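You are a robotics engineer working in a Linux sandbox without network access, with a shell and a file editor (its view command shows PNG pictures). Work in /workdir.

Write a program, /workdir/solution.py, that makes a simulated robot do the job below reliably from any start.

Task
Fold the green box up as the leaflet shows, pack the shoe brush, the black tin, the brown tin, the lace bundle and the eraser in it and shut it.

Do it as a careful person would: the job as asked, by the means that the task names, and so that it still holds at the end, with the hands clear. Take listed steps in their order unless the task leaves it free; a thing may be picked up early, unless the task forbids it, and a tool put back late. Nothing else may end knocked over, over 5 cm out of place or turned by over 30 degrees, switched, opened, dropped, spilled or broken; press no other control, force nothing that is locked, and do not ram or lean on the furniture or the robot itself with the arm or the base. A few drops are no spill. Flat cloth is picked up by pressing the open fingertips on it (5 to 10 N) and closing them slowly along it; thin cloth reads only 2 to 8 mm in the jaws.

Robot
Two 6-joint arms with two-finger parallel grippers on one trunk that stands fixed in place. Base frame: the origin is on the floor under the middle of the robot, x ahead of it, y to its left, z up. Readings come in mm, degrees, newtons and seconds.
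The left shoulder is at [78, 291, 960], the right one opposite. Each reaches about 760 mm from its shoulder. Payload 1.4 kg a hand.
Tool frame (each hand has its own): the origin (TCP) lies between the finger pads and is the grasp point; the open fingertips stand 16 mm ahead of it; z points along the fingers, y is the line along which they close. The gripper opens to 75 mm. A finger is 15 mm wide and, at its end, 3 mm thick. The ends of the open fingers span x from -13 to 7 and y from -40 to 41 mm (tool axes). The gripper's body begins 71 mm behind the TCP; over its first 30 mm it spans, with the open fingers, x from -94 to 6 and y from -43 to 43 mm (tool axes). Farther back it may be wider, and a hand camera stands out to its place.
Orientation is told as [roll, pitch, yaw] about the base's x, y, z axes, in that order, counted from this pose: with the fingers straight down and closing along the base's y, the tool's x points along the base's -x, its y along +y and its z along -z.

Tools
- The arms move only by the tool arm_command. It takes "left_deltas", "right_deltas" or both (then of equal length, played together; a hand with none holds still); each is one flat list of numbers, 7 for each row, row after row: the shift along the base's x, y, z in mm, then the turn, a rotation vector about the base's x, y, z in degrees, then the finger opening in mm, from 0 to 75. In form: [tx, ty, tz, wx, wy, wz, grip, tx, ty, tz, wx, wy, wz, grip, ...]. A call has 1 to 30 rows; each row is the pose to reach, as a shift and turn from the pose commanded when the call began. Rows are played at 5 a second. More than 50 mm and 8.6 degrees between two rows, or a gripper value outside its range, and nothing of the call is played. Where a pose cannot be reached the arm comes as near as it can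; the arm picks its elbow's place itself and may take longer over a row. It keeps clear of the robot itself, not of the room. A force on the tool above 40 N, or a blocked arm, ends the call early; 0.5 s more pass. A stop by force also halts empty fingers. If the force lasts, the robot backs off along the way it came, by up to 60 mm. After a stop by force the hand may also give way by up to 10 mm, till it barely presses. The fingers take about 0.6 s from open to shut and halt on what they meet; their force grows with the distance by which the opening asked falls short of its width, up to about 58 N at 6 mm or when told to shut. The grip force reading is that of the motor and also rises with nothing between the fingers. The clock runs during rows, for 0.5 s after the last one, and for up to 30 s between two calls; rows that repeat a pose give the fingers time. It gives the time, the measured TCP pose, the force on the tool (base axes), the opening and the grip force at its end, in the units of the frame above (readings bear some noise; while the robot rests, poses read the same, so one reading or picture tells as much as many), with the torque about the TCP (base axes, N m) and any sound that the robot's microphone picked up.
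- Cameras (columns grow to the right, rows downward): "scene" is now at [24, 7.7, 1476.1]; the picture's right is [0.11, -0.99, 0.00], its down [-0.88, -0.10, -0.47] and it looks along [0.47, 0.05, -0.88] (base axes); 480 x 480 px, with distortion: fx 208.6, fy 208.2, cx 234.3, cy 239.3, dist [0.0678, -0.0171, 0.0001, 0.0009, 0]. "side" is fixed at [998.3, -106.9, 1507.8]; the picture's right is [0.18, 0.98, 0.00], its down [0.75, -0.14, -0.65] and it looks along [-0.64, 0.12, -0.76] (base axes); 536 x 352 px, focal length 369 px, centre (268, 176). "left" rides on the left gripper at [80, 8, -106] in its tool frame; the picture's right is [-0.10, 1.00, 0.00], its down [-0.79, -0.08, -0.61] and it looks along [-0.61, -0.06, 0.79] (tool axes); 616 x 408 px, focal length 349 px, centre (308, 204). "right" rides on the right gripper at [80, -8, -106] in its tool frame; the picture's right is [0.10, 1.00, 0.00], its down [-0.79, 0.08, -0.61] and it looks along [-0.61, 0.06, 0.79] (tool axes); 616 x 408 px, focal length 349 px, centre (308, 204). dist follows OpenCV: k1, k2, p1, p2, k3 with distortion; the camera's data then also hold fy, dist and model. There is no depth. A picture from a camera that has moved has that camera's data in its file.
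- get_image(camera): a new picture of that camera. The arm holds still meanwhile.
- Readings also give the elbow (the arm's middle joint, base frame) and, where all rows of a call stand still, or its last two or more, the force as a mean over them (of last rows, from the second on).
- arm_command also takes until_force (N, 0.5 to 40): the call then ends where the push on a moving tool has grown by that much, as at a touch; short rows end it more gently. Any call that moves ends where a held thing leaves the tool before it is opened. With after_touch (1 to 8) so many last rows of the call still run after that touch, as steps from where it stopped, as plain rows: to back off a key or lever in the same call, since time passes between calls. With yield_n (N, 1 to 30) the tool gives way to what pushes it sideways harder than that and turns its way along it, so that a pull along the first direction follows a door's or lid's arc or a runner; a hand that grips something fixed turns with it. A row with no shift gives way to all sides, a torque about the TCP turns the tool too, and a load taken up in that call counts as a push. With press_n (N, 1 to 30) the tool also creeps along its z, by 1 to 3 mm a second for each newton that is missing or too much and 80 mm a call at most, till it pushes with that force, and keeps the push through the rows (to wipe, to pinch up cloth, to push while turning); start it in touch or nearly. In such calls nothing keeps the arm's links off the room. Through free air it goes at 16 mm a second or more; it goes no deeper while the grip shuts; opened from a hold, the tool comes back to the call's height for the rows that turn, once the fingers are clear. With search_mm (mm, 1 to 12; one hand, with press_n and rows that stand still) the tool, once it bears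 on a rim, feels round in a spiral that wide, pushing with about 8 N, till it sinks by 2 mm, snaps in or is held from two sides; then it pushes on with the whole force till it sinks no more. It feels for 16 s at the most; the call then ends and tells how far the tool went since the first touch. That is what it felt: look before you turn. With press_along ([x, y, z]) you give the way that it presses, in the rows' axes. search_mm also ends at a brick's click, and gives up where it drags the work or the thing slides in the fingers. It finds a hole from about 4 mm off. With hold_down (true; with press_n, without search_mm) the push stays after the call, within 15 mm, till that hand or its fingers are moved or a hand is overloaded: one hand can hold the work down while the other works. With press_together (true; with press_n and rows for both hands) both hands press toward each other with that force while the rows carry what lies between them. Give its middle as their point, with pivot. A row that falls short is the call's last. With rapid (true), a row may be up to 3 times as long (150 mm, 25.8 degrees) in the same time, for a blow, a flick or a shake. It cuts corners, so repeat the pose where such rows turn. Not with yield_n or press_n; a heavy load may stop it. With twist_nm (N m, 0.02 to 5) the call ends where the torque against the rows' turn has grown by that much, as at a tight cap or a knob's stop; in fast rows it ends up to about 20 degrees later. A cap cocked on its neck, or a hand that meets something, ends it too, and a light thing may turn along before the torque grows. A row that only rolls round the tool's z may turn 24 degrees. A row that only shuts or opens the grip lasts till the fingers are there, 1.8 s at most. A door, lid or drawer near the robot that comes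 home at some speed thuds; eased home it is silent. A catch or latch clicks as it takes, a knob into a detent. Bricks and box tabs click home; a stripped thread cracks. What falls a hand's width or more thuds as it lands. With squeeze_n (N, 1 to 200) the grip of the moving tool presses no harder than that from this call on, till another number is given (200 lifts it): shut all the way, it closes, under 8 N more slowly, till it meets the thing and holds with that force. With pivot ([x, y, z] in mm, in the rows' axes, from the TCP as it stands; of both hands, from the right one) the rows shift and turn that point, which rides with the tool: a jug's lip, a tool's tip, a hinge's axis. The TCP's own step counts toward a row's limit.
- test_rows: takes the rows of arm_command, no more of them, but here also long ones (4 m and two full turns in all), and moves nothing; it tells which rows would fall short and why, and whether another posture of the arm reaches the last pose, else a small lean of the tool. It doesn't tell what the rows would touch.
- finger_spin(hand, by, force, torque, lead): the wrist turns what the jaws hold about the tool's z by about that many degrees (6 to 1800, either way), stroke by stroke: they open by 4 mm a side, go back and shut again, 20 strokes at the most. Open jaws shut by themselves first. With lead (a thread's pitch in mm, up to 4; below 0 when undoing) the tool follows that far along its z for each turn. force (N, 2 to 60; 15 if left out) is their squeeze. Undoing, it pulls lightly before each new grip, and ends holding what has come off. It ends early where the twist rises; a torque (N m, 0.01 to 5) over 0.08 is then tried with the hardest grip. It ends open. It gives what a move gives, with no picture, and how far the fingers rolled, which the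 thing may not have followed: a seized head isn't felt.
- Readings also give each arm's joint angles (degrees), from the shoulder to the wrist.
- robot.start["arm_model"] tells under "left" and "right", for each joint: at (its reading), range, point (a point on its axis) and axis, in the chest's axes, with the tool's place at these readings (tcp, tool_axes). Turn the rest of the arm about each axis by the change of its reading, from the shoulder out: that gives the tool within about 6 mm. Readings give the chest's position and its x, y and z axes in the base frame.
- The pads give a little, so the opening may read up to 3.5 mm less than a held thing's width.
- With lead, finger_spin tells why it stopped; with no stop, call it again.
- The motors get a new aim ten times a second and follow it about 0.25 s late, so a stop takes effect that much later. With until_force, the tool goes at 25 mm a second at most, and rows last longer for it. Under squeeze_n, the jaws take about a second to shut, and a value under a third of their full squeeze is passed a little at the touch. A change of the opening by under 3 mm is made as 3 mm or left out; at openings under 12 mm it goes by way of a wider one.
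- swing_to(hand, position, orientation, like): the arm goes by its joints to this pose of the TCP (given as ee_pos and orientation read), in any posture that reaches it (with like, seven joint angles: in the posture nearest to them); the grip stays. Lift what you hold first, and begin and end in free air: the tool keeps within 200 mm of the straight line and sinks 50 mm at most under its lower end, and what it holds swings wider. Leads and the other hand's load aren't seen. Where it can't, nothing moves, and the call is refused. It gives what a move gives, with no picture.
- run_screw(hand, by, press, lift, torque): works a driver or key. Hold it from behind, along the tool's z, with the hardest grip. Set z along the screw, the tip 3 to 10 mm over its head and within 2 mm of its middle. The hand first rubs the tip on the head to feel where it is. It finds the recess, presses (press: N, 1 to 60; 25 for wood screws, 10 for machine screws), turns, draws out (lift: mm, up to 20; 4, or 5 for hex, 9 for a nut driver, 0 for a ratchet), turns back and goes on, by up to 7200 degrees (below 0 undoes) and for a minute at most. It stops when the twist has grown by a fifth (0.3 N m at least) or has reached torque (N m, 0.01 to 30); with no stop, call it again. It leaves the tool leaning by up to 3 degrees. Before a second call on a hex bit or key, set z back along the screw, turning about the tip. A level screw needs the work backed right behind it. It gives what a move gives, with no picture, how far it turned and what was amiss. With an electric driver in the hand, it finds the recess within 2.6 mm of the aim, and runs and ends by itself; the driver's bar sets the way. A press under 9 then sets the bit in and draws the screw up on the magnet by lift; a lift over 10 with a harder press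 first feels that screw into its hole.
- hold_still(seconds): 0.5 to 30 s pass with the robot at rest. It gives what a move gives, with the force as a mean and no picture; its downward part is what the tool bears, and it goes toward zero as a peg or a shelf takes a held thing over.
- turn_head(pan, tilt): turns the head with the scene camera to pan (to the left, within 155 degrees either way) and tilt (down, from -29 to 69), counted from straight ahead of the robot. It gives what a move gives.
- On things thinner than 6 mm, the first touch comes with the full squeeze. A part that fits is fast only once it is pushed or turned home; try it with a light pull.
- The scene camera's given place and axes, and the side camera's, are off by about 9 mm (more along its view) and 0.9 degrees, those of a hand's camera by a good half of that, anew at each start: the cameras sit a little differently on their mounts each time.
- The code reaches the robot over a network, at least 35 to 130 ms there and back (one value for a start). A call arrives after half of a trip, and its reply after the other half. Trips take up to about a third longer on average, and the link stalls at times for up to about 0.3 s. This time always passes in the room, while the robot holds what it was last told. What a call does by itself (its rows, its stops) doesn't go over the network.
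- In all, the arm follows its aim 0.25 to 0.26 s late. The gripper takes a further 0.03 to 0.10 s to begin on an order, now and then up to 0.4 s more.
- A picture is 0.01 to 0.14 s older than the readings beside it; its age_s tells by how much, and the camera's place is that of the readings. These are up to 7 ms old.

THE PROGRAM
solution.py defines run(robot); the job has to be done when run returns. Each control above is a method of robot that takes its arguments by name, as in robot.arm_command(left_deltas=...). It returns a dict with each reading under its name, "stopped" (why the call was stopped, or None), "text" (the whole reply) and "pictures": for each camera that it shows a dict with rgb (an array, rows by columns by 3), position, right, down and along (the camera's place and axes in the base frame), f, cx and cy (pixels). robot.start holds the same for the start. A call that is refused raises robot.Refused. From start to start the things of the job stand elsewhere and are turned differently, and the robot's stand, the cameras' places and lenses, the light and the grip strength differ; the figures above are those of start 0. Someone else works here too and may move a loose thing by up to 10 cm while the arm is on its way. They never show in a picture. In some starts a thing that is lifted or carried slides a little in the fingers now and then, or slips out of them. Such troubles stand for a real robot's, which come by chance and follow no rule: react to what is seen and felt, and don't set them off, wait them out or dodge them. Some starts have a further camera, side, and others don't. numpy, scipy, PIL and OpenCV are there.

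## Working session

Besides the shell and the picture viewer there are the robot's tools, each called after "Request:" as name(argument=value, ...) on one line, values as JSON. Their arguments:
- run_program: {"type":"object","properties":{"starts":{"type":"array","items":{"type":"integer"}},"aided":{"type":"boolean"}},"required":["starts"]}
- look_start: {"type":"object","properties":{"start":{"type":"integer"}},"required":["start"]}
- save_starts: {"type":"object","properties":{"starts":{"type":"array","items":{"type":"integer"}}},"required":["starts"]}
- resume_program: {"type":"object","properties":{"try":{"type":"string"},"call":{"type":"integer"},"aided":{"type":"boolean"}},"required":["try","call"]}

Start 0 reads:
time_s: 0.0
left_ee_pos: [297.9, 150.9, 1003.7]
left_orientation: [-0.1, 0.0, 0.0]
left_force: [0.0, -0.8, -0.7]
left_ft_torque: [-0.01, 0.0, 0.02]
left_grip_width: 75.0
left_grip_force: 0.1
left_joint angles: [27.9, 10.5, 0.0, 87.7, 81.8, 89.9, 27.8]
left_elbow: [120.1, 268.0, 1220.0]
right_ee_pos: [277.6, -442.0, 1008.7]
right_orientation: [-0.7, -0.4, 0.0]
right_force: [-0.5, 0.8, -0.4]
right_ft_torque: [0.0, -0.01, 0.0]
right_grip_width: 75.0
right_grip_force: 0.1
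right_joint angles: [-28.3, 5.2, 0.0, 92.6, 81.6, 90.4, -28.2]
right_elbow: [99.1, -321.1, 1222.9]
chest position: [-0.2, 0.1, 960.1]
chest axes: [[1.0, 0.0004, 0.0], [-0.0004, 1.0, 0.0], [0.0, 0.0, 1.0]]
head pan, tilt: [6.2, 61.9]
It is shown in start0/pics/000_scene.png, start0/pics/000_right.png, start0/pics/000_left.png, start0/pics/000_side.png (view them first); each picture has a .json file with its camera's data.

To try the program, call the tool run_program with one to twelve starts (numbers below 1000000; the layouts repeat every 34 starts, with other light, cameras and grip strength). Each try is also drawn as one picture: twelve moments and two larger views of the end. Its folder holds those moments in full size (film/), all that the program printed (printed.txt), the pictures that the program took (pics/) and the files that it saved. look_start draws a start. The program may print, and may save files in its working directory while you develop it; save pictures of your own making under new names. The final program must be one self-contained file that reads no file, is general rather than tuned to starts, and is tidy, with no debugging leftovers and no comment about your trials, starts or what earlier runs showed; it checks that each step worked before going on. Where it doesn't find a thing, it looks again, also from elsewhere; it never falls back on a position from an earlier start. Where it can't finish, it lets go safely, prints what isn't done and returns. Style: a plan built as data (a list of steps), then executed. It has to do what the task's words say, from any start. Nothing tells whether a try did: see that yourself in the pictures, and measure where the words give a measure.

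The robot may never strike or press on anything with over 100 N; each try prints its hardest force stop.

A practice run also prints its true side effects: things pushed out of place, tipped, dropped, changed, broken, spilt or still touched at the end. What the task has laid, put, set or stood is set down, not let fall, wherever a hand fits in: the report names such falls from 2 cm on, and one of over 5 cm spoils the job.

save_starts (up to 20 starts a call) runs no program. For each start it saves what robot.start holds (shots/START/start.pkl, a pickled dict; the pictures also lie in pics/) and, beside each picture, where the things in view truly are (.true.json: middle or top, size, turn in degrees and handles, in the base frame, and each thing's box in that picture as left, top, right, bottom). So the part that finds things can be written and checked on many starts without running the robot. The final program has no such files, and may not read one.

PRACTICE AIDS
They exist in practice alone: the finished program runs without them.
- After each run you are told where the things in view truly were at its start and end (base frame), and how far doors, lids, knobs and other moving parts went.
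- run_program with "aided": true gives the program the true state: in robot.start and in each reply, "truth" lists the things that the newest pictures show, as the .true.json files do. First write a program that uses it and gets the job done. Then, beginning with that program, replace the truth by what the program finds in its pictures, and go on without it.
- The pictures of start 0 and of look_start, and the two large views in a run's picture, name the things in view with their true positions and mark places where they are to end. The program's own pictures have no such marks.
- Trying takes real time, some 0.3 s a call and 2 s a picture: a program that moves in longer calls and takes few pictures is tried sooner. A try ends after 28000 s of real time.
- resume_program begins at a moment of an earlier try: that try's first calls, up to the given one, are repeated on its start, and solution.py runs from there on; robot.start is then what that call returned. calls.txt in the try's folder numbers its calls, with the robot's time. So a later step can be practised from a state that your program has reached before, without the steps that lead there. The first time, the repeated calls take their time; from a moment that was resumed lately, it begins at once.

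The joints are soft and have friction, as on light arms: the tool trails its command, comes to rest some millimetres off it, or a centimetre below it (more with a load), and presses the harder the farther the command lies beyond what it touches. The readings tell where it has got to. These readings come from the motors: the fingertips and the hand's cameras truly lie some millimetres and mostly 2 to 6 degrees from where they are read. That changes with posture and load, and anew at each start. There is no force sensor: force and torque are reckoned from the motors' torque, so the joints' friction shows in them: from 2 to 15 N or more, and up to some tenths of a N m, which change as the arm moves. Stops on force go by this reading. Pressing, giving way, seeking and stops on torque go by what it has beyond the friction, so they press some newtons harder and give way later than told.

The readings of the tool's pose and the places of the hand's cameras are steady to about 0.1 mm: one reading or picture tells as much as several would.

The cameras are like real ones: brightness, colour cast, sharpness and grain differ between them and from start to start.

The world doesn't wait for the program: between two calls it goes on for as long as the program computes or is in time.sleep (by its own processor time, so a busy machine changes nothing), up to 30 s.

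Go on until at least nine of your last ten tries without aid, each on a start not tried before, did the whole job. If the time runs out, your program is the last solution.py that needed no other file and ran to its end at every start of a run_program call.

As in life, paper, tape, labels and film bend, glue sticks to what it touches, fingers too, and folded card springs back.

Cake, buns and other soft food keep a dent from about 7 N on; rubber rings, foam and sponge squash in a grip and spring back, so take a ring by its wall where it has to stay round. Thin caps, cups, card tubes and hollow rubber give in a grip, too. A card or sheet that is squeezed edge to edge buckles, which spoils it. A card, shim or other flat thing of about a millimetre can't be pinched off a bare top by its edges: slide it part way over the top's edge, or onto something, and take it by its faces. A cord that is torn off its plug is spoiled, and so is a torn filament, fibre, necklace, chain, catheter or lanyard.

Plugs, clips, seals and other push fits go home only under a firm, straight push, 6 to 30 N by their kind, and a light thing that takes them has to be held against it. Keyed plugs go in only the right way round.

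```bash
cd /workdir; ls -laR . | head -50; cat start0/pics/*.json; nproc; free -g; python3 -V
```

```text
.:
total 16
drwxr-xr-x  4 agent agent 4096 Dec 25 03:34 .
drwxr-xr-x 22 root  root  4096 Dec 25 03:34 ..
drwxr-xr-x  2 agent agent 4096 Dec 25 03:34 pics
drwxr-xr-x  3 agent agent 4096 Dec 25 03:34 start0

./pics:
total 8
drwxr-xr-x 2 agent agent 4096 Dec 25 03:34 .
drwxr-xr-x 4 agent agent 4096 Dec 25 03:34 ..

./start0:
total 12
drwxr-xr-x 3 agent agent 4096 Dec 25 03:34 .
drwxr-xr-x 4 agent agent 4096 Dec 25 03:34 ..
drwxr-xr-x 2 agent agent 4096 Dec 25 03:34 pics

./start0/pics:
total 1480
drwxr-xr-x 2 agent agent   4096 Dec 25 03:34 .
drwxr-xr-x 3 agent agent   4096 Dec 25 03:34 ..
-rw-r--r-- 1 agent agent    198 Jan  1  1970 000_left.json
-rw-r--r-- 1 agent agent 356962 Jan  1  1970 000_left.png
-rw-r--r-- 1 agent agent    197 Jan  1  1970 000_right.json
-rw-r--r-- 1 agent agent 395379 Jan  1  1970 000_right.png
-rw-r--r-- 1 agent agent    270 Jan  1  1970 000_scene.json
-rw-r--r-- 1 agent agent 370447 Jan  1  1970 000_scene.png
-rw-r--r-- 1 agent agent    195 Jan  1  1970 000_side.json
-rw-r--r-- 1 agent agent 359842 Jan  1  1970 000_side.png
{"position": [218.2, 158.7, 1110.1], "right": [0.0972, 0.9953, -0.0004], "down": [0.7877, -0.0767, 0.6113], "along": [0.6083, -0.0597, -0.7915], "f": 348.9, "cx": 308.0, "cy": 204.0, "age_s": 0.032}{"position": [197.9, -448.8, 1113.5], "right": [-0.0973, 0.9951, -0.0118], "down": [0.7827, 0.0839, 0.6167], "along": [0.6148, 0.0507, -0.787], "f": 348.9, "cx": 308.0, "cy": 204.0, "age_s": 0.015}{"position": [24.0, 7.7, 1476.1], "right": [0.1091, -0.994, 0.0], "down": [-0.8769, -0.0962, -0.4709], "along": [0.4681, 0.0514, -0.8822], "f": 208.6, "cx": 234.3, "cy": 239.3, "fy": 208.2, "dist": [0.0678, -0.0171, 0.0001, 0.0009, 0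], "model": "radial", "age_s": 0.028}{"position": [998.3, -106.9, 1507.8], "right": [0.1805, 0.9836, 0.0], "down": [0.7486, -0.1374, -0.6487], "along": [-0.638, 0.1171, -0.7611], "f": 368.6, "cx": 268.0, "cy": 176.0, "age_s": 0.047}2
               total        used        free      shared  buff/cache   available
Mem:               3           0           3           0           0           3
Swap:              0           0           0
Python 3.13.15
```

View /workdir/start0/pics/000_scene.png

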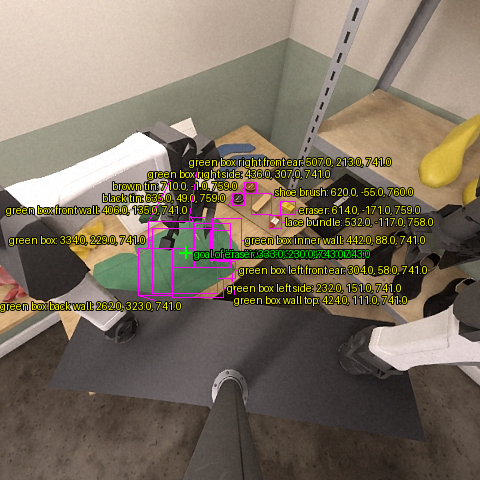

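View /workdir/start0/pics/000_right.png

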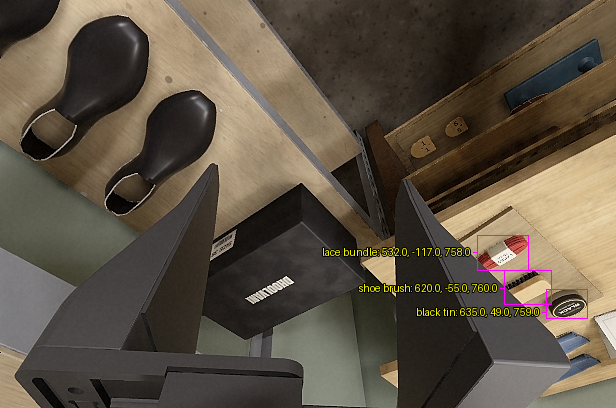

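View /workdir/start0/pics/000_left.png

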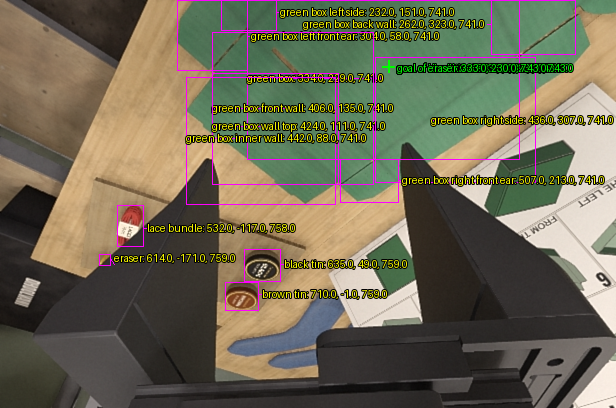

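View /workdir/start0/pics/000_side.png

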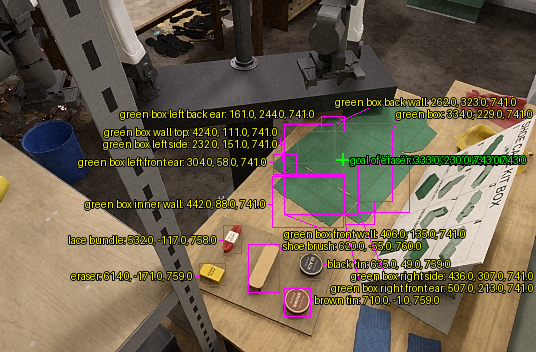

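Request:
save_starts(starts=[0,1,2,3,4,5,6,7,8,9,10,11,12,13,14,15,16])

```text
shots/0: start.pkl, pics/000_scene.true.json, pics/000_right.true.json, pics/000_left.true.json, pics/000_side.true.json
shots/1: start.pkl, pics/000_scene.true.json, pics/000_right.true.json, pics/000_left.true.json, pics/000_side.true.json
shots/2: start.pkl, pics/000_scene.true.json, pics/000_right.true.json, pics/000_left.true.json, pics/000_side.true.json
shots/3: start.pkl, pics/000_scene.true.json, pics/000_right.true.json, pics/000_left.true.json, pics/000_side.true.json
shots/4: start.pkl, pics/000_scene.true.json, pics/000_right.true.json, pics/000_left.true.json, pics/000_side.true.json
shots/5: start.pkl, pics/000_scene.true.json, pics/000_right.true.json, pics/000_left.true.json, pics/000_side.true.json
shots/6: start.pkl, pics/000_scene.true.json, pics/000_right.true.json, pics/000_left.true.json, pics/000_side.true.json
shots/7: start.pkl, pics/000_scene.true.json, pics/000_right.true.json, pics/000_left.true.json, pics/000_side.true.json
shots/8: start.pkl, pics/000_scene.true.json, pics/000_right.true.json, pics/000_left.true.json, pics/000_side.true.json
shots/9: start.pkl, pics/000_scene.true.json, pics/000_right.true.json, pics/000_left.true.json, pics/000_side.true.json
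shots/10: start.pkl, pics/000_scene.true.json, pics/000_right.true.json, pics/000_left.true.json, pics/000_side.true.json
shots/11: start.pkl, pics/000_scene.true.json, pics/000_right.true.json, pics/000_left.true.json, pics/000_side.true.json
shots/12: start.pkl, pics/000_scene.true.json, pics/000_right.true.json, pics/000_left.true.json, pics/000_side.true.json
shots/13: start.pkl, pics/000_scene.true.json, pics/000_right.true.json, pics/000_left.true.json, pics/000_side.true.json
shots/14: start.pkl, pics/000_scene.true.json, pics/000_right.true.json, pics/000_left.true.json, pics/000_side.true.json
shots/15: start.pkl, pics/000_scene.true.json, pics/000_right.true.json, pics/000_left.true.json, pics/000_side.true.json
shots/16: start.pkl, pics/000_scene.true.json, pics/000_right.true.json, pics/000_left.true.json, pics/000_side.true.json
```

Request:
save_starts(starts=[17,18,19,20,21,22,23,24,25,26,27,28,29,30,31,32,33])

```text
shots/17: start.pkl, pics/000_scene.true.json, pics/000_right.true.json, pics/000_left.true.json, pics/000_side.true.json
shots/18: start.pkl, pics/000_scene.true.json, pics/000_right.true.json, pics/000_left.true.json, pics/000_side.true.json
shots/19: start.pkl, pics/000_scene.true.json, pics/000_right.true.json, pics/000_left.true.json, pics/000_side.true.json
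shots/20: start.pkl, pics/000_scene.true.json, pics/000_right.true.json, pics/000_left.true.json, pics/000_side.true.json
shots/21: start.pkl, pics/000_scene.true.json, pics/000_right.true.json, pics/000_left.true.json, pics/000_side.true.json
shots/22: start.pkl, pics/000_scene.true.json, pics/000_right.true.json, pics/000_left.true.json, pics/000_side.true.json
shots/23: start.pkl, pics/000_scene.true.json, pics/000_right.true.json, pics/000_left.true.json, pics/000_side.true.json
shots/24: start.pkl, pics/000_scene.true.json, pics/000_right.true.json, pics/000_left.true.json, pics/000_side.true.json
shots/25: start.pkl, pics/000_scene.true.json, pics/000_right.true.json, pics/000_left.true.json, pics/000_side.true.json
shots/26: start.pkl, pics/000_scene.true.json, pics/000_right.true.json, pics/000_left.true.json, pics/000_side.true.json
shots/27: start.pkl, pics/000_scene.true.json, pics/000_right.true.json, pics/000_left.true.json, pics/000_side.true.json
shots/28: start.pkl, pics/000_scene.true.json, pics/000_right.true.json, pics/000_left.true.json, pics/000_side.true.json
shots/29: start.pkl, pics/000_scene.true.json, pics/000_right.true.json, pics/000_left.true.json, pics/000_side.true.json
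shots/30: start.pkl, pics/000_scene.true.json, pics/000_right.true.json, pics/000_left.true.json, pics/000_side.true.json
shots/31: start.pkl, pics/000_scene.true.json, pics/000_right.true.json, pics/000_left.true.json, pics/000_side.true.json
shots/32: start.pkl, pics/000_scene.true.json, pics/000_right.true.json, pics/000_left.true.json, pics/000_side.true.json
shots/33: start.pkl, pics/000_scene.true.json, pics/000_right.true.json, pics/000_left.true.json, pics/000_side.true.json
```

```bash
cd /workdir; ls -la shots/0 shots/0/pics; for c in scene side left; do echo; echo $c; cat shots/0/pics/000_$c.true.json; done; python3 -c "
import pickle,numpy as np
d=pickle.load(open('shots/0/start.pkl','rb'))
for k,v in d.items():
    if k=='pictures':
        for c,p in v.items(): print(c,{a:(b.shape if hasattr(b,'shape') else b) for a,b in p.items()})
    else: print(k,repr(v))
"; pip list 2>/dev/null
```

```text
shots/0:
total 2720
drwxr-xr-x  3 agent agent    4096 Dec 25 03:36 .
drwxr-xr-x 36 agent agent    4096 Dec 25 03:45 ..
drwxr-xr-x  2 agent agent    4096 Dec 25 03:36 pics
-rw-r--r--  1 agent agent 2770355 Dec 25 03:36 start.pkl

shots/0/pics:
total 1488
drwxr-xr-x 2 agent agent   4096 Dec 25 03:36 .
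drwxr-xr-x 3 agent agent   4096 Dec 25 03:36 ..
-rw-r--r-- 1 agent agent    198 Jan  1  1970 000_left.json
-rw-r--r-- 1 agent agent 346216 Jan  1  1970 000_left.png
-rw-r--r-- 1 agent agent   3123 Jan  1  1970 000_left.true.json
-rw-r--r-- 1 agent agent    197 Jan  1  1970 000_right.json
-rw-r--r-- 1 agent agent 400487 Jan  1  1970 000_right.png
-rw-r--r-- 1 agent agent   2849 Jan  1  1970 000_right.true.json
-rw-r--r-- 1 agent agent    270 Jan  1  1970 000_scene.json
-rw-r--r-- 1 agent agent 374957 Jan  1  1970 000_scene.png
-rw-r--r-- 1 agent agent   3168 Jan  1  1970 000_scene.true.json
-rw-r--r-- 1 agent agent    195 Jan  1  1970 000_side.json
-rw-r--r-- 1 agent agent 352294 Jan  1  1970 000_side.png
-rw-r--r-- 1 agent agent   3197 Jan  1  1970 000_side.true.json

scene
{"time_s": 0.0, "things": [{"name": "green box", "centre": [334.0, 229.0, 741.0], "size": [203.0, 183.0, 3.0], "yaw": 37.0, "tilt": 0, "foot_top_z": [740.0, 743.0], "box": [152, 228, 217, 293]}, {"name": "shoe brush", "centre": [620.0, -55.0, 760.0], "size": [110.0, 34.0, 23.0], "yaw": -33.0, "tilt": 0, "foot_top_z": [749.0, 772.0], "box": [251, 193, 271, 214]}, {"name": "green box inside", "top": [333.0, 230.0, 743.0], "size": [176.0, 146.0], "yaw": 37.0}, {"name": "black tin", "centre": [635.0, 49.0, 759.0], "size": [55.0, 55.0, 20.0], "yaw": -33.0, "tilt": 0, "foot_top_z": [749.0, 769.0], "box": [232, 193, 244, 205]}, {"name": "brown tin", "centre": [710.0, -1.0, 759.0], "size": [55.0, 55.0, 20.0], "yaw": -33.0, "tilt": 0, "foot_top_z": [749.0, 769.0], "box": [244, 182, 256, 193]}, {"name": "lace bundle", "centre": [532.0, -117.0, 758.0], "size": [74.0, 24.0, 17.0], "yaw": -33.0, "tilt": 0, "foot_top_z": [749.0, 766.0], "box": [269, 215, 281, 228]}, {"name": "eraser", "centre": [614.0, -171.0, 759.0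], "size": [30.0, 50.0, 20.0], "yaw": -33.0, "tilt": 0, "foot_top_z": [749.0, 769.0], "box": [280, 201, 295, 214]}, {"name": "green box left side", "centre": [232.0, 151.0, 741.0], "moves": "turns", "axis": [-0.61, 0.79, 0.0], "pivot": [253.0, 167.0, 741.0], "now": 0.0, "shut_open": [90.0, 0.0], "box": [172, 267, 223, 297]}, {"name": "green box left front ear", "centre": [304.0, 58.0, 741.0], "handles": [[326.0, 46.0, 741.0]], "moves": "turns", "axis": [-0.79, -0.61, 0.0], "pivot": [285.0, 80.0, 741.0], "now": -0.0, "shut_open": [90.0, 0.0], "box": [217, 261, 235, 278]}, {"name": "green box front wall", "centre": [406.0, 135.0, 741.0], "moves": "turns", "axis": [-0.79, -0.61, 0.0], "pivot": [389.0, 156.0, 741.0], "now": -0.0, "shut_open": [90.0, 0.0], "box": [194, 223, 230, 267]}, {"name": "green box wall top", "centre": [424.0, 111.0, 741.0], "moves": "turns", "axis": [-0.79, -0.61, 0.0], "pivot": [422.0, 114.0, 741.0], "now": -0.0, "shut_open": [90.0, 0.0], "box": [210, 230, 230, 260]}, {"name": "green box inner wall", "centre": [442.0, 88.0, 741.0], "handles": [[453.0, 73.0, 741.0]], "moves": "turns", "axis": [-0.79, -0.61, 0.0], "pivot": [426.0, 108.0, 741.0], "now": -0.0, "shut_open": [90.0, 0.0], "box": [212, 218, 241, 259]}, {"name": "green box left back ear", "centre": [161.0, 244.0, 741.0], "handles": [[155.0, 269.0, 741.0]], "moves": "turns", "axis": [0.79, 0.61, 0.0], "pivot": [178.0, 220.0, 741.0], "now": 0.0, "shut_open": [90.0, 0.0]}, {"name": "green box back wall", "centre": [262.0, 323.0, 741.0], "moves": "turns", "axis": [0.79, 0.61, 0.0], "pivot": [278.0, 301.0, 741.0], "now": -0.0, "shut_open": [90.0, 0.0], "box": [138, 248, 172, 295]}, {"name": "green box right side", "centre": [436.0, 307.0, 741.0], "moves": "turns", "axis": [0.61, -0.79, 0.0], "pivot":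 [414.0, 290.0, 741.0], "now": 0.0, "shut_open": [90.0, 0.0], "box": [148, 221, 193, 248]}, {"name": "green box right front ear", "centre": [507.0, 213.0, 741.0], "handles": [[517.0, 193.0, 741.0]], "moves": "turns", "axis": [-0.79, -0.61, 0.0], "pivot": [490.0, 237.0, 741.0], "now": -0.0, "shut_open": [90.0, 0.0], "box": [189, 217, 205, 228]}]}
side
{"time_s": 0.0, "things": [{"name": "green box", "centre": [334.0, 229.0, 741.0], "size": [203.0, 183.0, 3.0], "yaw": 37.0, "tilt": 0, "foot_top_z": [740.0, 743.0], "box": [297, 131, 392, 201]}, {"name": "shoe brush", "centre": [620.0, -55.0, 760.0], "size": [110.0, 34.0, 23.0], "yaw": -33.0, "tilt": 0, "foot_top_z": [749.0, 772.0], "box": [248, 244, 279, 292]}, {"name": "green box inside", "top": [333.0, 230.0, 743.0], "size": [176.0, 146.0], "yaw": 37.0}, {"name": "black tin", "centre": [635.0, 49.0, 759.0], "size": [55.0, 55.0, 20.0], "yaw": -33.0, "tilt": 0, "foot_top_z": [749.0, 769.0], "box": [299, 253, 323, 279]}, {"name": "brown tin", "centre": [710.0, -1.0, 759.0], "size": [55.0, 55.0, 20.0], "yaw": -33.0, "tilt": 0, "foot_top_z": [749.0, 769.0], "box": [284, 288, 310, 316]}, {"name": "lace bundle", "centre": [532.0, -117.0, 758.0], "size": [74.0, 24.0, 17.0], "yaw": -33.0, "tilt": 0, "foot_top_z": [749.0, 766.0], "box": [223, 225, 241, 253]}, {"name": "eraser", "centre": [614.0, -171.0, 759.0], "size": [30.0, 50.0, 20.0], "yaw": -33.0, "tilt": 0, "foot_top_z": [749.0, 769.0], "box": [199, 263, 225, 285]}, {"name": "green box left side", "centre": [232.0, 151.0, 741.0], "moves": "turns", "axis": [-0.61, 0.79, 0.0], "pivot": [253.0, 167.0, 741.0], "now": 0.0, "shut_open": [90.0, 0.0], "box": [284, 124, 333, 163]}, {"name": "green box left front ear", "centre": [304.0, 58.0, 741.0], "handles": [[326.0, 46.0, 741.0]],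 "moves": "turns", "axis": [-0.79, -0.61, 0.0], "pivot": [285.0, 80.0, 741.0], "now": -0.0, "shut_open": [90.0, 0.0], "box": [273, 154, 296, 174]}, {"name": "green box front wall", "centre": [406.0, 135.0, 741.0], "moves": "turns", "axis": [-0.79, -0.61, 0.0], "pivot": [389.0, 156.0, 741.0], "now": -0.0, "shut_open": [90.0, 0.0], "box": [284, 163, 357, 214]}, {"name": "green box wall top", "centre": [424.0, 111.0, 741.0], "moves": "turns", "axis": [-0.79, -0.61, 0.0], "pivot": [422.0, 114.0, 741.0], "now": -0.0, "shut_open": [90.0, 0.0], "box": [284, 174, 344, 214]}, {"name": "green box inner wall", "centre": [442.0, 88.0, 741.0], "handles": [[453.0, 73.0, 741.0]], "moves": "turns", "axis": [-0.79, -0.61, 0.0], "pivot": [426.0, 108.0, 741.0], "now": -0.0, "shut_open": [90.0, 0.0], "box": [272, 176, 343, 227]}, {"name": "green box left back ear", "centre": [161.0, 244.0, 741.0], "handles": [[155.0, 269.0, 741.0]], "moves": "turns", "axis": [0.79, 0.61, 0.0], "pivot": [178.0, 220.0, 741.0], "now": 0.0, "shut_open": [90.0, 0.0], "box": [321, 116, 344, 131]}, {"name": "green box back wall", "centre": [262.0, 323.0, 741.0], "moves": "turns", "axis": [0.79, 0.61, 0.0], "pivot": [278.0, 301.0, 741.0], "now": -0.0, "shut_open": [90.0, 0.0], "box": [335, 123, 401, 163]}, {"name": "green box right side", "centre": [436.0, 307.0, 741.0], "moves": "turns", "axis": [0.61, -0.79, 0.0], "pivot": [414.0, 290.0, 741.0], "now": 0.0, "shut_open": [90.0, 0.0], "box": [358, 164, 409, 212]}, {"name": "green box right front ear", "centre": [507.0, 213.0, 741.0], "handles": [[517.0, 193.0, 741.0]], "moves": "turns", "axis": [-0.79, -0.61, 0.0], "pivot": [490.0, 237.0, 741.0], "now": -0.0, "shut_open": [90.0, 0.0], "box": [345, 201, 374, 224]}]}
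left
{"time_s": 0.0, "things": [{"name": "green box", "centre": [334.0, 229.0, 741.0], "size": [203.0, 183.0, 3.0], "yaw": 37.0, "tilt": 0, "foot_top_z": [740.0, 743.0], "box": [247, 0, 519, 159]}, {"name": "shoe brush", "centre": [620.0, -55.0, 760.0], "size": [110.0, 34.0, 23.0], "yaw": -33.0, "tilt": 0, "foot_top_z": [749.0, 772.0]}, {"name": "green box inside", "top": [333.0, 230.0, 743.0], "size": [176.0, 146.0], "yaw": 37.0}, {"name": "black tin", "centre": [635.0, 49.0, 759.0], "size": [55.0, 55.0, 20.0], "yaw": -33.0, "tilt": 0, "foot_top_z": [749.0, 769.0], "box": [244, 249, 280, 281]}, {"name": "brown tin", "centre": [710.0, -1.0, 759.0], "size": [55.0, 55.0, 20.0], "yaw": -33.0, "tilt": 0, "foot_top_z": [749.0, 769.0], "box": [225, 282, 258, 310]}, {"name": "lace bundle", "centre": [532.0, -117.0, 758.0], "size": [74.0, 24.0, 17.0], "yaw": -33.0, "tilt": 0, "foot_top_z": [749.0, 766.0], "box": [117, 205, 143, 246]}, {"name": "eraser", "centre": [614.0, -171.0, 759.0], "size": [30.0, 50.0, 20.0], "yaw": -33.0, "tilt": 0, "foot_top_z": [749.0, 769.0], "box": [99, 254, 110, 265]}, {"name": "green box left side", "centre": [232.0, 151.0, 741.0], "moves": "turns", "axis": [-0.61, 0.79, 0.0], "pivot": [253.0, 167.0, 741.0], "now": 0.0, "shut_open": [90.0, 0.0], "box": [221, 0, 276, 30]}, {"name": "green box left front ear", "centre": [304.0, 58.0, 741.0], "handles": [[326.0, 46.0, 741.0]], "moves": "turns", "axis": [-0.79, -0.61, 0.0], "pivot": [285.0, 80.0, 741.0], "now": -0.0, "shut_open": [90.0, 0.0], "box": [177, 0, 247, 70]}, {"name": "green box front wall", "centre": [406.0, 135.0, 741.0], "moves": "turns", "axis": [-0.79, -0.61, 0.0], "pivot": [389.0, 156.0, 741.0], "now": -0.0, "shut_open": [90.0, 0.0], "box": [212, 32, 373, 184]}, {"name": "green box wall top",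 "centre": [424.0, 111.0, 741.0], "moves": "turns", "axis": [-0.79, -0.61, 0.0], "pivot": [422.0, 114.0, 741.0], "now": -0.0, "shut_open": [90.0, 0.0], "box": [212, 73, 338, 184]}, {"name": "green box inner wall", "centre": [442.0, 88.0, 741.0], "handles": [[453.0, 73.0, 741.0]], "moves": "turns", "axis": [-0.79, -0.61, 0.0], "pivot": [426.0, 108.0, 741.0], "now": -0.0, "shut_open": [90.0, 0.0], "box": [186, 77, 335, 204]}, {"name": "green box left back ear", "centre": [161.0, 244.0, 741.0], "handles": [[155.0, 269.0, 741.0]], "moves": "turns", "axis": [0.79, 0.61, 0.0], "pivot": [178.0, 220.0, 741.0], "now": 0.0, "shut_open": [90.0, 0.0]}, {"name": "green box back wall", "centre": [262.0, 323.0, 741.0], "moves": "turns", "axis": [0.79, 0.61, 0.0], "pivot": [278.0, 301.0, 741.0], "now": -0.0, "shut_open": [90.0, 0.0], "box": [491, 0, 575, 54]}, {"name": "green box right side", "centre": [436.0, 307.0, 741.0], "moves": "turns", "axis": [0.61, -0.79, 0.0], "pivot": [414.0, 290.0, 741.0], "now": 0.0, "shut_open": [90.0, 0.0], "box": [375, 57, 535, 182]}, {"name": "green box right front ear", "centre": [507.0, 213.0, 741.0], "handles": [[517.0, 193.0, 741.0]], "moves": "turns", "axis": [-0.79, -0.61, 0.0], "pivot": [490.0, 237.0, 741.0], "now": -0.0, "shut_open": [90.0, 0.0], "box": [340, 159, 398, 202]}]}stopped None
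text 'time_s: 0.0\nleft_ee_pos: [297.9, 150.9, 1003.7]\nleft_orientation: [-0.1, 0.0, 0.0]\nleft_force: [0.0, -0.8, -0.7]\nleft_ft_torque: [-0.01, 0.0, 0.02]\nleft_grip_width: 75.0\nleft_grip_force: 0.1\nleft_joint angles: [27.9, 10.5, 0.0, 87.7, 81.8, 89.9, 27.8]\nleft_elbow: [120.1, 268.0, 1220.0]\nright_ee_pos: [277.6, -442.0, 1008.7]\nright_orientation: [-0.7, -0.4, 0.0]\nright_force: [-0.5, 0.8, -0.4]\nright_ft_torque: [0.0, -0.01, 0.0]\nright_grip_width: 75.0\nright_grip_force: 0.1\nright_joint angles: [-28.3, 5.2, 0.0, 92.6, 81.6, 90.4, -28.2]\nright_elbow: [99.1, -321.1, 1222.9]\nchest position: [-0.2, 0.1, 960.1]\nchest axes: [[1.0, 0.0004, 0.0], [-0.0004, 1.0, 0.0], [0.0, 0.0, 1.0]]\nhead pan, tilt: [6.2, 61.9]'
time_s 0.0
left_ee_pos [297.9, 150.9, 1003.7]
left_orientation [-0.1, 0.0, 0.0]
left_force [0.0, -0.8, -0.7]
left_ft_torque [-0.01, 0.0, 0.02]
left_grip_width 75.0
left_grip_force 0.1
left_joint angles [27.9, 10.5, 0.0, 87.7, 81.8, 89.9, 27.8]
left_elbow [120.1, 268.0, 1220.0]
right_ee_pos [277.6, -442.0, 1008.7]
right_orientation [-0.7, -0.4, 0.0]
right_force [-0.5, 0.8, -0.4]
right_ft_torque [0.0, -0.01, 0.0]
right_grip_width 75.0
right_grip_force 0.1
right_joint angles [-28.3, 5.2, 0.0, 92.6, 81.6, 90.4, -28.2]
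right_elbow [99.1, -321.1, 1222.9]
chest position [-0.2, 0.1, 960.1]
chest axes [[1.0, 0.0004, 0.0], [-0.0004, 1.0, 0.0], [0.0, 0.0, 1.0]]
head pan, tilt [6.2, 61.9]
scene {'position': (3,), 'right': (3,), 'down': (3,), 'along': (3,), 'f': 208.6, 'cx': 234.3, 'cy': 239.3, 'fy': 208.2, 'dist': (5,), 'model': 'radial', 'age_s': 0.028, 'rgb': (480, 480, 3)}
right {'position': (3,), 'right': (3,), 'down': (3,), 'along': (3,), 'f': 348.9, 'cx': 308.0, 'cy': 204.0, 'age_s': 0.015, 'rgb': (408, 616, 3)}
left {'position': (3,), 'right': (3,), 'down': (3,), 'along': (3,), 'f': 348.9, 'cx': 308.0, 'cy': 204.0, 'age_s': 0.032, 'rgb': (408, 616, 3)}
side {'position': (3,), 'right': (3,), 'down': (3,), 'along': (3,), 'f': 368.6, 'cx': 268.0, 'cy': 176.0, 'age_s': 0.047, 'rgb': (352, 536, 3)}
arm_model {'left': {'at': [27.87, 10.5, 0.0, 87.73, 81.79, 89.92, 27.83], 'range': [[-148.0, 173.0], [-88.0, 118.0], [0.0, 0.0], [2.0, 175.0], [-88.0, 88.0], [2.0, 178.0], [-118.0, 118.0]], 'point': [[60.0, 300.0, -40.9], [77.7, 290.6, 0.0], [77.7, 290.6, 0.0], [120.2, 268.1, 259.6], [342.1, 150.8, 283.9], [377.1, 132.4, 209.9], [342.1, 150.8, 174.6]], 'axis': [[0.0, 0.0, -1.0], [0.4674, 0.884, 0.0], [0.0, 0.0, 0.0], [0.4674, 0.884, 0.0], [0.4674, 0.884, 0.0], [0.884, -0.4674, -0.0001], [0.0007, 0.0011, 1.0]], 'slides': [False, False, False, False, False, False, False], 'tcp': [298.0, 150.7, 43.7], 'tool_axes': [[-1.0, 0.0007, 0.0007], [0.0007, 1.0, -0.0011], [-0.0007, -0.0011, -1.0]]}, 'right': {'at': [-28.3, 5.17, 0.0, 92.57, 81.56, 90.4, -28.23], 'range': [[-148.0, 173.0], [-88.0, 118.0], [0.0, 0.0], [2.0, 175.0], [-88.0, 88.0], [2.0, 178.0], [-118.0, 118.0]], 'point': [[60.0, -300.0, -40.9], [77.6, -309.5, 0.0], [77.6, -309.5, 0.0], [98.6, -320.7, 262.9], [319.5, -439.6, 289.4], [355.0, -458.8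, 215.8], [320.5, -440.5, 180.1]], 'axis': [[0.0, 0.0, 1.0], [0.474, 0.8805, 0.0], [0.0, 0.0, 0.0], [0.474, 0.8805, 0.0], [0.474, 0.8805, 0.0], [-0.8805, 0.474, -0.0121], [0.0073, -0.0119, -0.9999]], 'slides': [False, False, False, False, False, False, False], 'tcp': [277.5, -442.0, 48.8], 'tool_axes': [[-1.0, 0.0011, -0.0073], [0.0012, 0.9999, -0.0119], [0.0073, -0.0119, -0.9999]]}}
```

```bash
cd /workdir; mkdir -p v tools; cat > tools/mont.py <<'E'
import sys
from PIL import Image, ImageDraw
def mont(files,out,cols,scale=1.0,labels=None):
    ims=[Image.open(f).convert('RGB') if isinstance(f,str) else f for f in files]
    ims=[i.resize((int(i.width*scale),int(i.height*scale)),Image.LANCZOS) for i in ims]
    w=max(i.width for i in ims);h=max(i.height for i in ims)
    rows=(len(ims)+cols-1)//cols
    M=Image.new('RGB',(w*cols,h*rows))
    for k,i in enumerate(ims):
        M.paste(i,((k%cols)*w,(k//cols)*h))
        l=labels[k] if labels else (files[k][-40:] if isinstance(files[k],str) else str(k))
        ImageDraw.Draw(M).text(((k%cols)*w+3,(k//cols)*h+3),l,fill=(255,255,0))
    M.save(out)
if __name__=='__main__':
    mont(sys.argv[4:],sys.argv[1],int(sys.argv[2]),float(sys.argv[3]))
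E
python3 tools/mont.py v/a.png 1 2.5 shots/0/pics/000_side.png
python3 tools/mont.py v/b.png 4 0.8 shots/{1,2,3,4,5,6,7,8,9,10,11,12}/pics/000_scene.png
python3 - <<'E'
import json,pickle
for s in range(34):
    T={}
    for c in ['scene','side','left','right']:
        for t in json.load(open(f'shots/{s}/pics/000_{c}.true.json'))['things']: T[t['name']]=t
    d=pickle.load(open(f'shots/{s}/start.pkl','rb'))
    b=T['green box']
    f=T.get('green box front wall')
    print(s,b['centre'],b['size'],b['yaw'],f and f['pivot'],[ (n,T[n]['centre'],T[n]['yaw']) for n in ['shoe brush'] if n in T], d['chest position'], d['left_ee_pos'],d['right_ee_pos'],d['head pan, tilt'])
E
```

```text
0 [334.0, 229.0, 741.0] [203.0, 183.0, 3.0] 37.0 [389.0, 156.0, 741.0] [('shoe brush', [620.0, -55.0, 760.0], -33.0)] [-0.2, 0.1, 960.1] [297.9, 150.9, 1003.7] [277.6, -442.0, 1008.7] [6.2, 61.9]
1 [345.0, 188.0, 741.0] [203.0, 183.0, 3.0] 59.0 [424.0, 140.0, 741.0] [('shoe brush', [599.0, -74.0, 760.0], -45.0)] [-0.0, -0.0, 960.0] [298.3, 150.4, 1012.9] [268.4, -453.3, 951.1] [11.7, 53.7]
2 [299.0, 164.0, 741.0] [203.0, 183.0, 3.0] 66.0 [383.0, 127.0, 741.0] [('shoe brush', [590.0, -86.0, 760.0], -47.0)] [0.1, -0.0, 960.2] [308.7, 126.4, 952.6] [264.7, -461.2, 981.7] [18.4, 57.6]
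3 [342.0, 208.0, 741.0] [203.0, 183.0, 3.0] 81.0 [433.0, 194.0, 741.0] [('shoe brush', [614.0, -18.0, 760.0], -44.0)] [-0.0, -0.0, 960.1] [291.2, 162.6, 1013.4] [274.8, -444.9, 999.1] [7.7, 58.9]
4 [358.0, 151.0, 741.0] [203.0, 183.0, 3.0] 46.0 [424.0, 86.0, 741.0] [('shoe brush', [638.0, -108.0, 760.0], -44.0)] [-0.0, 0.0, 960.0] [250.5, 108.8, 1023.0] [257.6, -467.2, 951.7] [-4.1, 63.8]
5 [292.0, 162.0, 741.0] [203.0, 183.0, 3.0] 47.0 [359.0, 100.0, 741.0] [('shoe brush', [493.0, -93.0, 760.0], -44.0)] [0.1, 0.1, 960.1] [302.2, 141.2, 1010.3] [308.8, -125.7, 952.7] [11.3, 63.5]
6 [277.0, 279.0, 741.0] [203.0, 183.0, 3.0] 46.0 [343.0, 215.0, 741.0] [('shoe brush', [518.0, -6.0, 760.0], -65.0)] [-0.0, 0.0, 960.1] [343.2, 193.2, 952.6] [321.2, -92.2, 952.7] [18.0, 62.6]
7 [278.0, 148.0, 741.0] [203.0, 183.0, 3.0] 39.0 [336.0, 77.0, 741.0] [('shoe brush', [539.0, -106.0, 760.0], -53.0)] [-0.1, -0.1, 959.8] [311.3, 116.6, 952.0] [357.4, -168.1, 952.3] [2.6, 64.1]
8 [257.0, 241.0, 741.0] [203.0, 183.0, 3.0] 38.0 [314.0, 169.0, 741.0] [('shoe brush', [519.0, -1.0, 760.0], 142.0)] [-0.1, -0.1, 960.0] [334.4, 262.2, 951.8] [291.4, -414.8, 1021.9] [17.1, 58.0]
9 [286.0, 204.0, 741.0] [203.0, 183.0, 3.0] 24.0 [323.0, 121.0, 741.0] [('shoe brush', [560.0, -6.0, 760.0], -45.0)] [-0.2, -0.1, 960.0] [326.1, 221.7, 952.0] [283.8, -428.5, 1021.5] [10.4, 58.5]
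10 [317.0, 124.0, 741.0] [203.0, 183.0, 3.0] 35.0 [369.0, 49.0, 741.0] [('shoe brush', [559.0, -90.0, 760.0], -44.0)] [-0.0, 0.1, 960.0] [323.6, 79.9, 953.0] [360.7, -159.9, 952.4] [6.2, 62.3]
11 [309.0, 212.0, 741.0] [203.0, 183.0, 3.0] 77.0 [398.0, 191.0, 741.0] [('shoe brush', [602.0, -10.0, 760.0], -57.0)] [0.1, -0.1, 960.1] [331.7, 211.7, 951.7] [320.7, -95.1, 952.6] [18.1, 61.8]
12 [339.0, 81.0, 741.0] [203.0, 183.0, 3.0] 39.0 [396.0, 10.0, 741.0] [('shoe brush', [586.0, -159.0, 760.0], -49.0)] [0.0, -0.1, 960.0] [266.0, 69.3, 983.8] [308.0, -246.0, 990.7] [-2.4, 61.0]
13 [299.0, 150.0, 741.0] [203.0, 183.0, 3.0] 67.0 [383.0, 115.0, 741.0] [('shoe brush', [566.0, -87.0, 760.0], -35.0)] [-0.1, 0.1, 959.9] [258.5, 84.6, 993.7] [254.8, -471.8, 981.6] [6.7, 63.7]
14 [450.0, -56.0, 741.0] [203.0, 183.0, 3.0] 8.0 [463.0, -147.0, 741.0] [('shoe brush', [464.0, -441.0, 760.0], -104.0)] [-0.1, -0.1, 960.2] [269.1, -42.3, 953.9] [158.2, -543.0, 1020.7] [-26.2, 58.0]
15 [284.0, 300.0, 741.0] [203.0, 183.0, 3.0] 30.0 [330.0, 221.0, 741.0] [('shoe brush', [572.0, 39.0, 760.0], -38.0)] [0.1, 0.1, 960.0] [316.9, 235.8, 952.6] [299.4, -400.5, 1022.0] [24.6, 63.0]
16 [375.0, 205.0, 741.0] [203.0, 183.0, 3.0] 68.0 [460.0, 171.0, 741.0] [('shoe brush', [632.0, -10.0, 760.0], -47.0)] [0.0, 0.1, 960.0] [360.5, 159.0, 952.2] [275.8, -445.0, 1022.1] [14.4, 53.5]
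17 [313.0, 106.0, 741.0] [203.0, 183.0, 3.0] 23.0 [349.0, 22.0, 741.0] [('shoe brush', [615.0, -148.0, 760.0], -59.0)] [-0.2, -0.0, 959.9] [267.5, 56.5, 952.8] [286.4, -171.5, 1021.2] [-2.5, 62.7]
18 [284.0, 136.0, 741.0] [203.0, 183.0, 3.0] 44.0 [348.0, 71.0, 741.0] [('shoe brush', [586.0, -142.0, 760.0], 148.0)] [-0.1, 0.1, 959.9] [312.5, 117.8, 946.4] [323.4, -224.9, 979.8] [2.2, 62.7]
19 [373.0, 213.0, 741.0] [203.0, 183.0, 3.0] 41.0 [434.0, 144.0, 741.0] [('shoe brush', [633.0, -10.0, 760.0], -34.0)] [0.1, -0.0, 960.0] [355.8, 236.4, 951.8] [314.6, -110.3, 952.7] [12.1, 58.1]
20 [303.0, 166.0, 741.0] [203.0, 183.0, 3.0] 43.0 [365.0, 99.0, 741.0] [('shoe brush', [563.0, -101.0, 760.0], -37.0)] [0.1, 0.0, 960.0] [351.0, 181.0, 952.5] [261.8, -465.9, 951.4] [8.6, 56.5]
21 [316.0, 191.0, 741.0] [203.0, 183.0, 3.0] 45.0 [380.0, 126.0, 741.0] [('shoe brush', [597.0, -79.0, 760.0], -57.0)] [-0.1, 0.2, 960.1] [358.0, 163.2, 952.8] [355.3, -171.7, 952.5] [10.6, 55.4]
22 [359.0, 224.0, 741.0] [203.0, 183.0, 3.0] 34.0 [410.0, 148.0, 741.0] [('shoe brush', [605.0, -8.0, 760.0], -43.0)] [0.0, 0.1, 960.1] [299.1, 148.1, 1014.0] [257.7, -87.8, 999.5] [16.5, 59.4]
23 [353.0, 249.0, 741.0] [203.0, 183.0, 3.0] 80.0 [444.0, 234.0, 741.0] [('shoe brush', [593.0, -32.0, 760.0], -62.0)] [-0.0, 0.1, 960.1] [295.3, 153.6, 1015.4] [275.7, -445.4, 1021.7] [4.8, 65.4]
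24 [308.0, 225.0, 741.0] [203.0, 183.0, 3.0] 40.0 [366.0, 154.0, 741.0] [('shoe brush', [538.0, 10.0, 760.0], 130.0)] [0.0, -0.1, 960.0] [317.4, 233.5, 1026.7] [262.9, -73.1, 996.7] [17.5, 61.9]
25 [345.0, 99.0, 741.0] [203.0, 183.0, 3.0] 52.0 [417.0, 43.0, 741.0] [('shoe brush', [574.0, -162.0, 760.0], -39.0)] [0.0, -0.2, 959.9] [264.3, 68.9, 1013.0] [239.9, -490.8, 950.9] [-5.5, 62.4]
26 [324.0, 155.0, 741.0] [203.0, 183.0, 3.0] 67.0 [409.0, 119.0, 741.0] [('shoe brush', [550.0, -111.0, 760.0], 133.0)] [-0.1, -0.0, 960.0] [316.1, 110.3, 990.8] [307.1, -132.0, 953.2] [8.6, 63.4]
27 [357.0, 279.0, 741.0] [203.0, 183.0, 3.0] 64.0 [439.0, 239.0, 741.0] [('shoe brush', [596.0, 60.0, 760.0], -39.0)] [-0.1, 0.1, 960.0] [314.1, 237.9, 951.7] [292.5, -414.1, 1022.4] [16.9, 51.1]
28 [332.0, 198.0, 741.0] [203.0, 183.0, 3.0] 38.0 [389.0, 126.0, 741.0] [('shoe brush', [600.0, -8.0, 760.0], -54.0)] [-0.2, -0.0, 960.1] [298.2, 150.2, 974.0] [322.2, -86.1, 952.3] [8.7, 60.8]
29 [271.0, 227.0, 741.0] [203.0, 183.0, 3.0] 37.0 [325.0, 153.0, 741.0] [('shoe brush', [533.0, 28.0, 760.0], -40.0)] [0.2, -0.1, 960.0] [315.7, 237.9, 989.9] [293.1, -412.3, 1021.8] [16.6, 66.4]
30 [315.0, 129.0, 741.0] [203.0, 183.0, 3.0] 47.0 [382.0, 67.0, 741.0] [('shoe brush', [538.0, -125.0, 760.0], -52.0)] [-0.0, -0.0, 960.1] [316.4, 105.4, 986.9] [291.5, -163.1, 1015.0] [1.7, 62.9]
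31 [398.0, 189.0, 741.0] [203.0, 183.0, 3.0] 49.0 [467.0, 128.0, 741.0] [('shoe brush', [585.0, -57.0, 760.0], -44.0)] [0.0, -0.0, 959.9] [292.7, 162.2, 977.1] [266.0, -459.5, 951.2] [17.1, 50.5]
32 [375.0, 257.0, 741.0] [203.0, 183.0, 3.0] 58.0 [452.0, 208.0, 741.0] [('shoe brush', [588.0, -21.0, 760.0], -43.0)] [0.2, 0.0, 960.0] [310.7, 244.4, 952.0] [284.1, -427.9, 1021.9] [15.8, 59.5]
33 [287.0, 140.0, 741.0] [203.0, 183.0, 3.0] 52.0 [359.0, 84.0, 741.0] [('shoe brush', [558.0, -110.0, 760.0], -40.0)] [0.1, 0.0, 960.1] [263.7, 76.2, 1012.9] [257.8, -469.5, 990.3] [2.7, 63.6]
```

View /workdir/v/a.png

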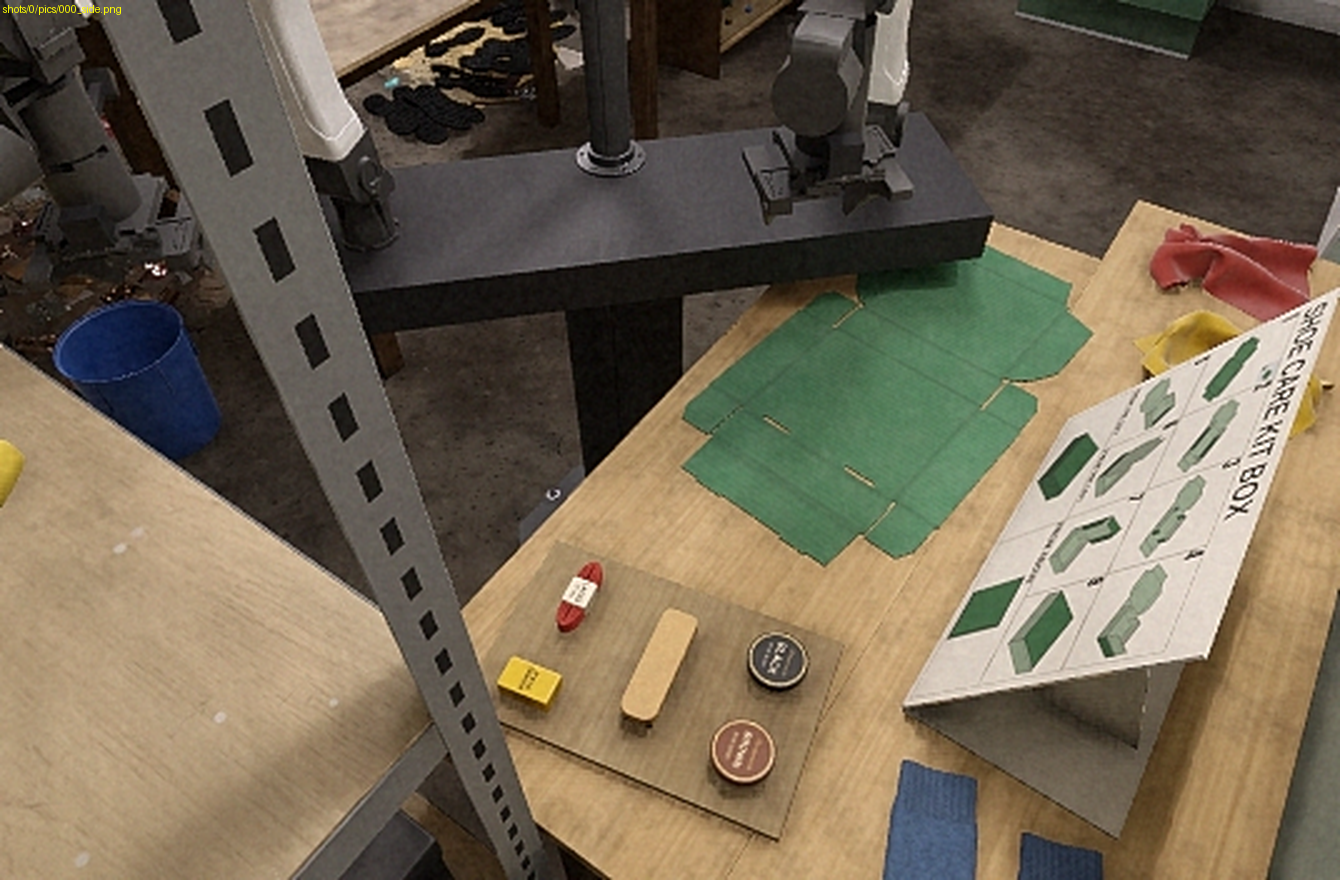

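View /workdir/v/b.png

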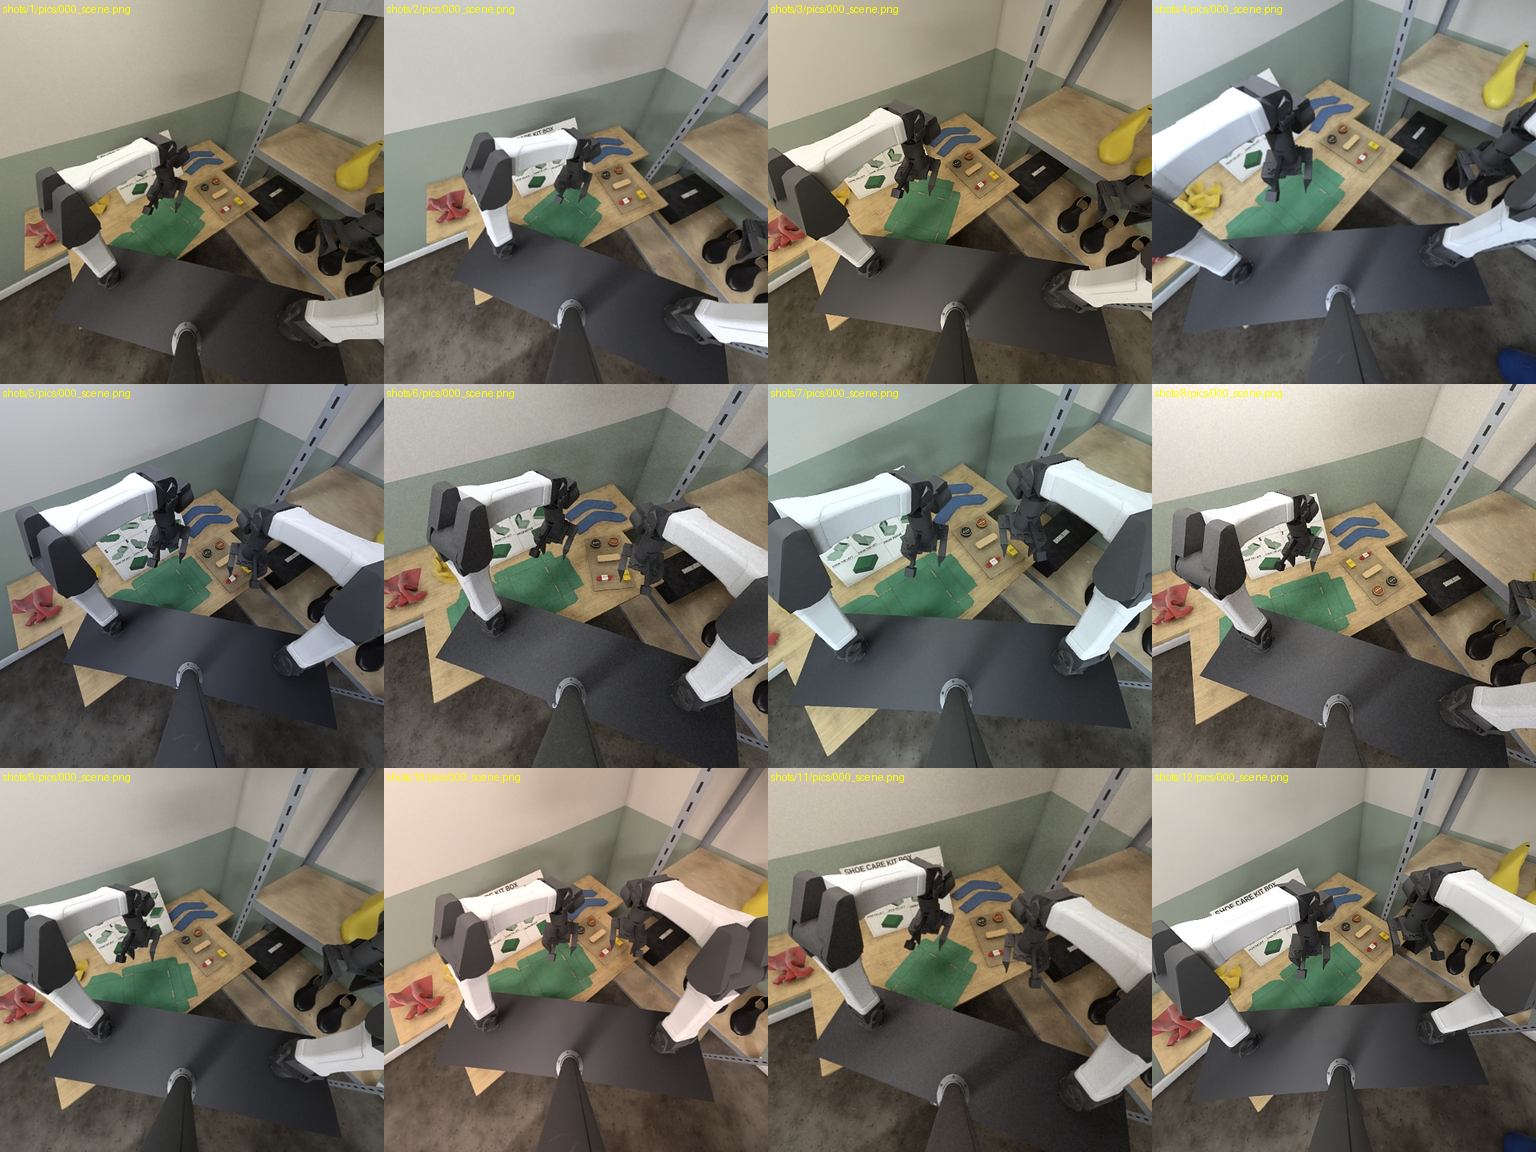

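```bash
cd /workdir; python3 tools/mont.py v/a.png 4 0.75 shots/{1,2,3,4,5,6,7,8,9,10,11,12,13,14,15,16,17,18,19,20}/pics/000_side.png;  python3 tools/mont.py v/b.png 5 0.65 shots/{13,14,15,16,17,18,19,20,21,22,23,24,25,26,27,28,29,30,31,32}/pics/000_scene.png
```

```text
(no output)
```

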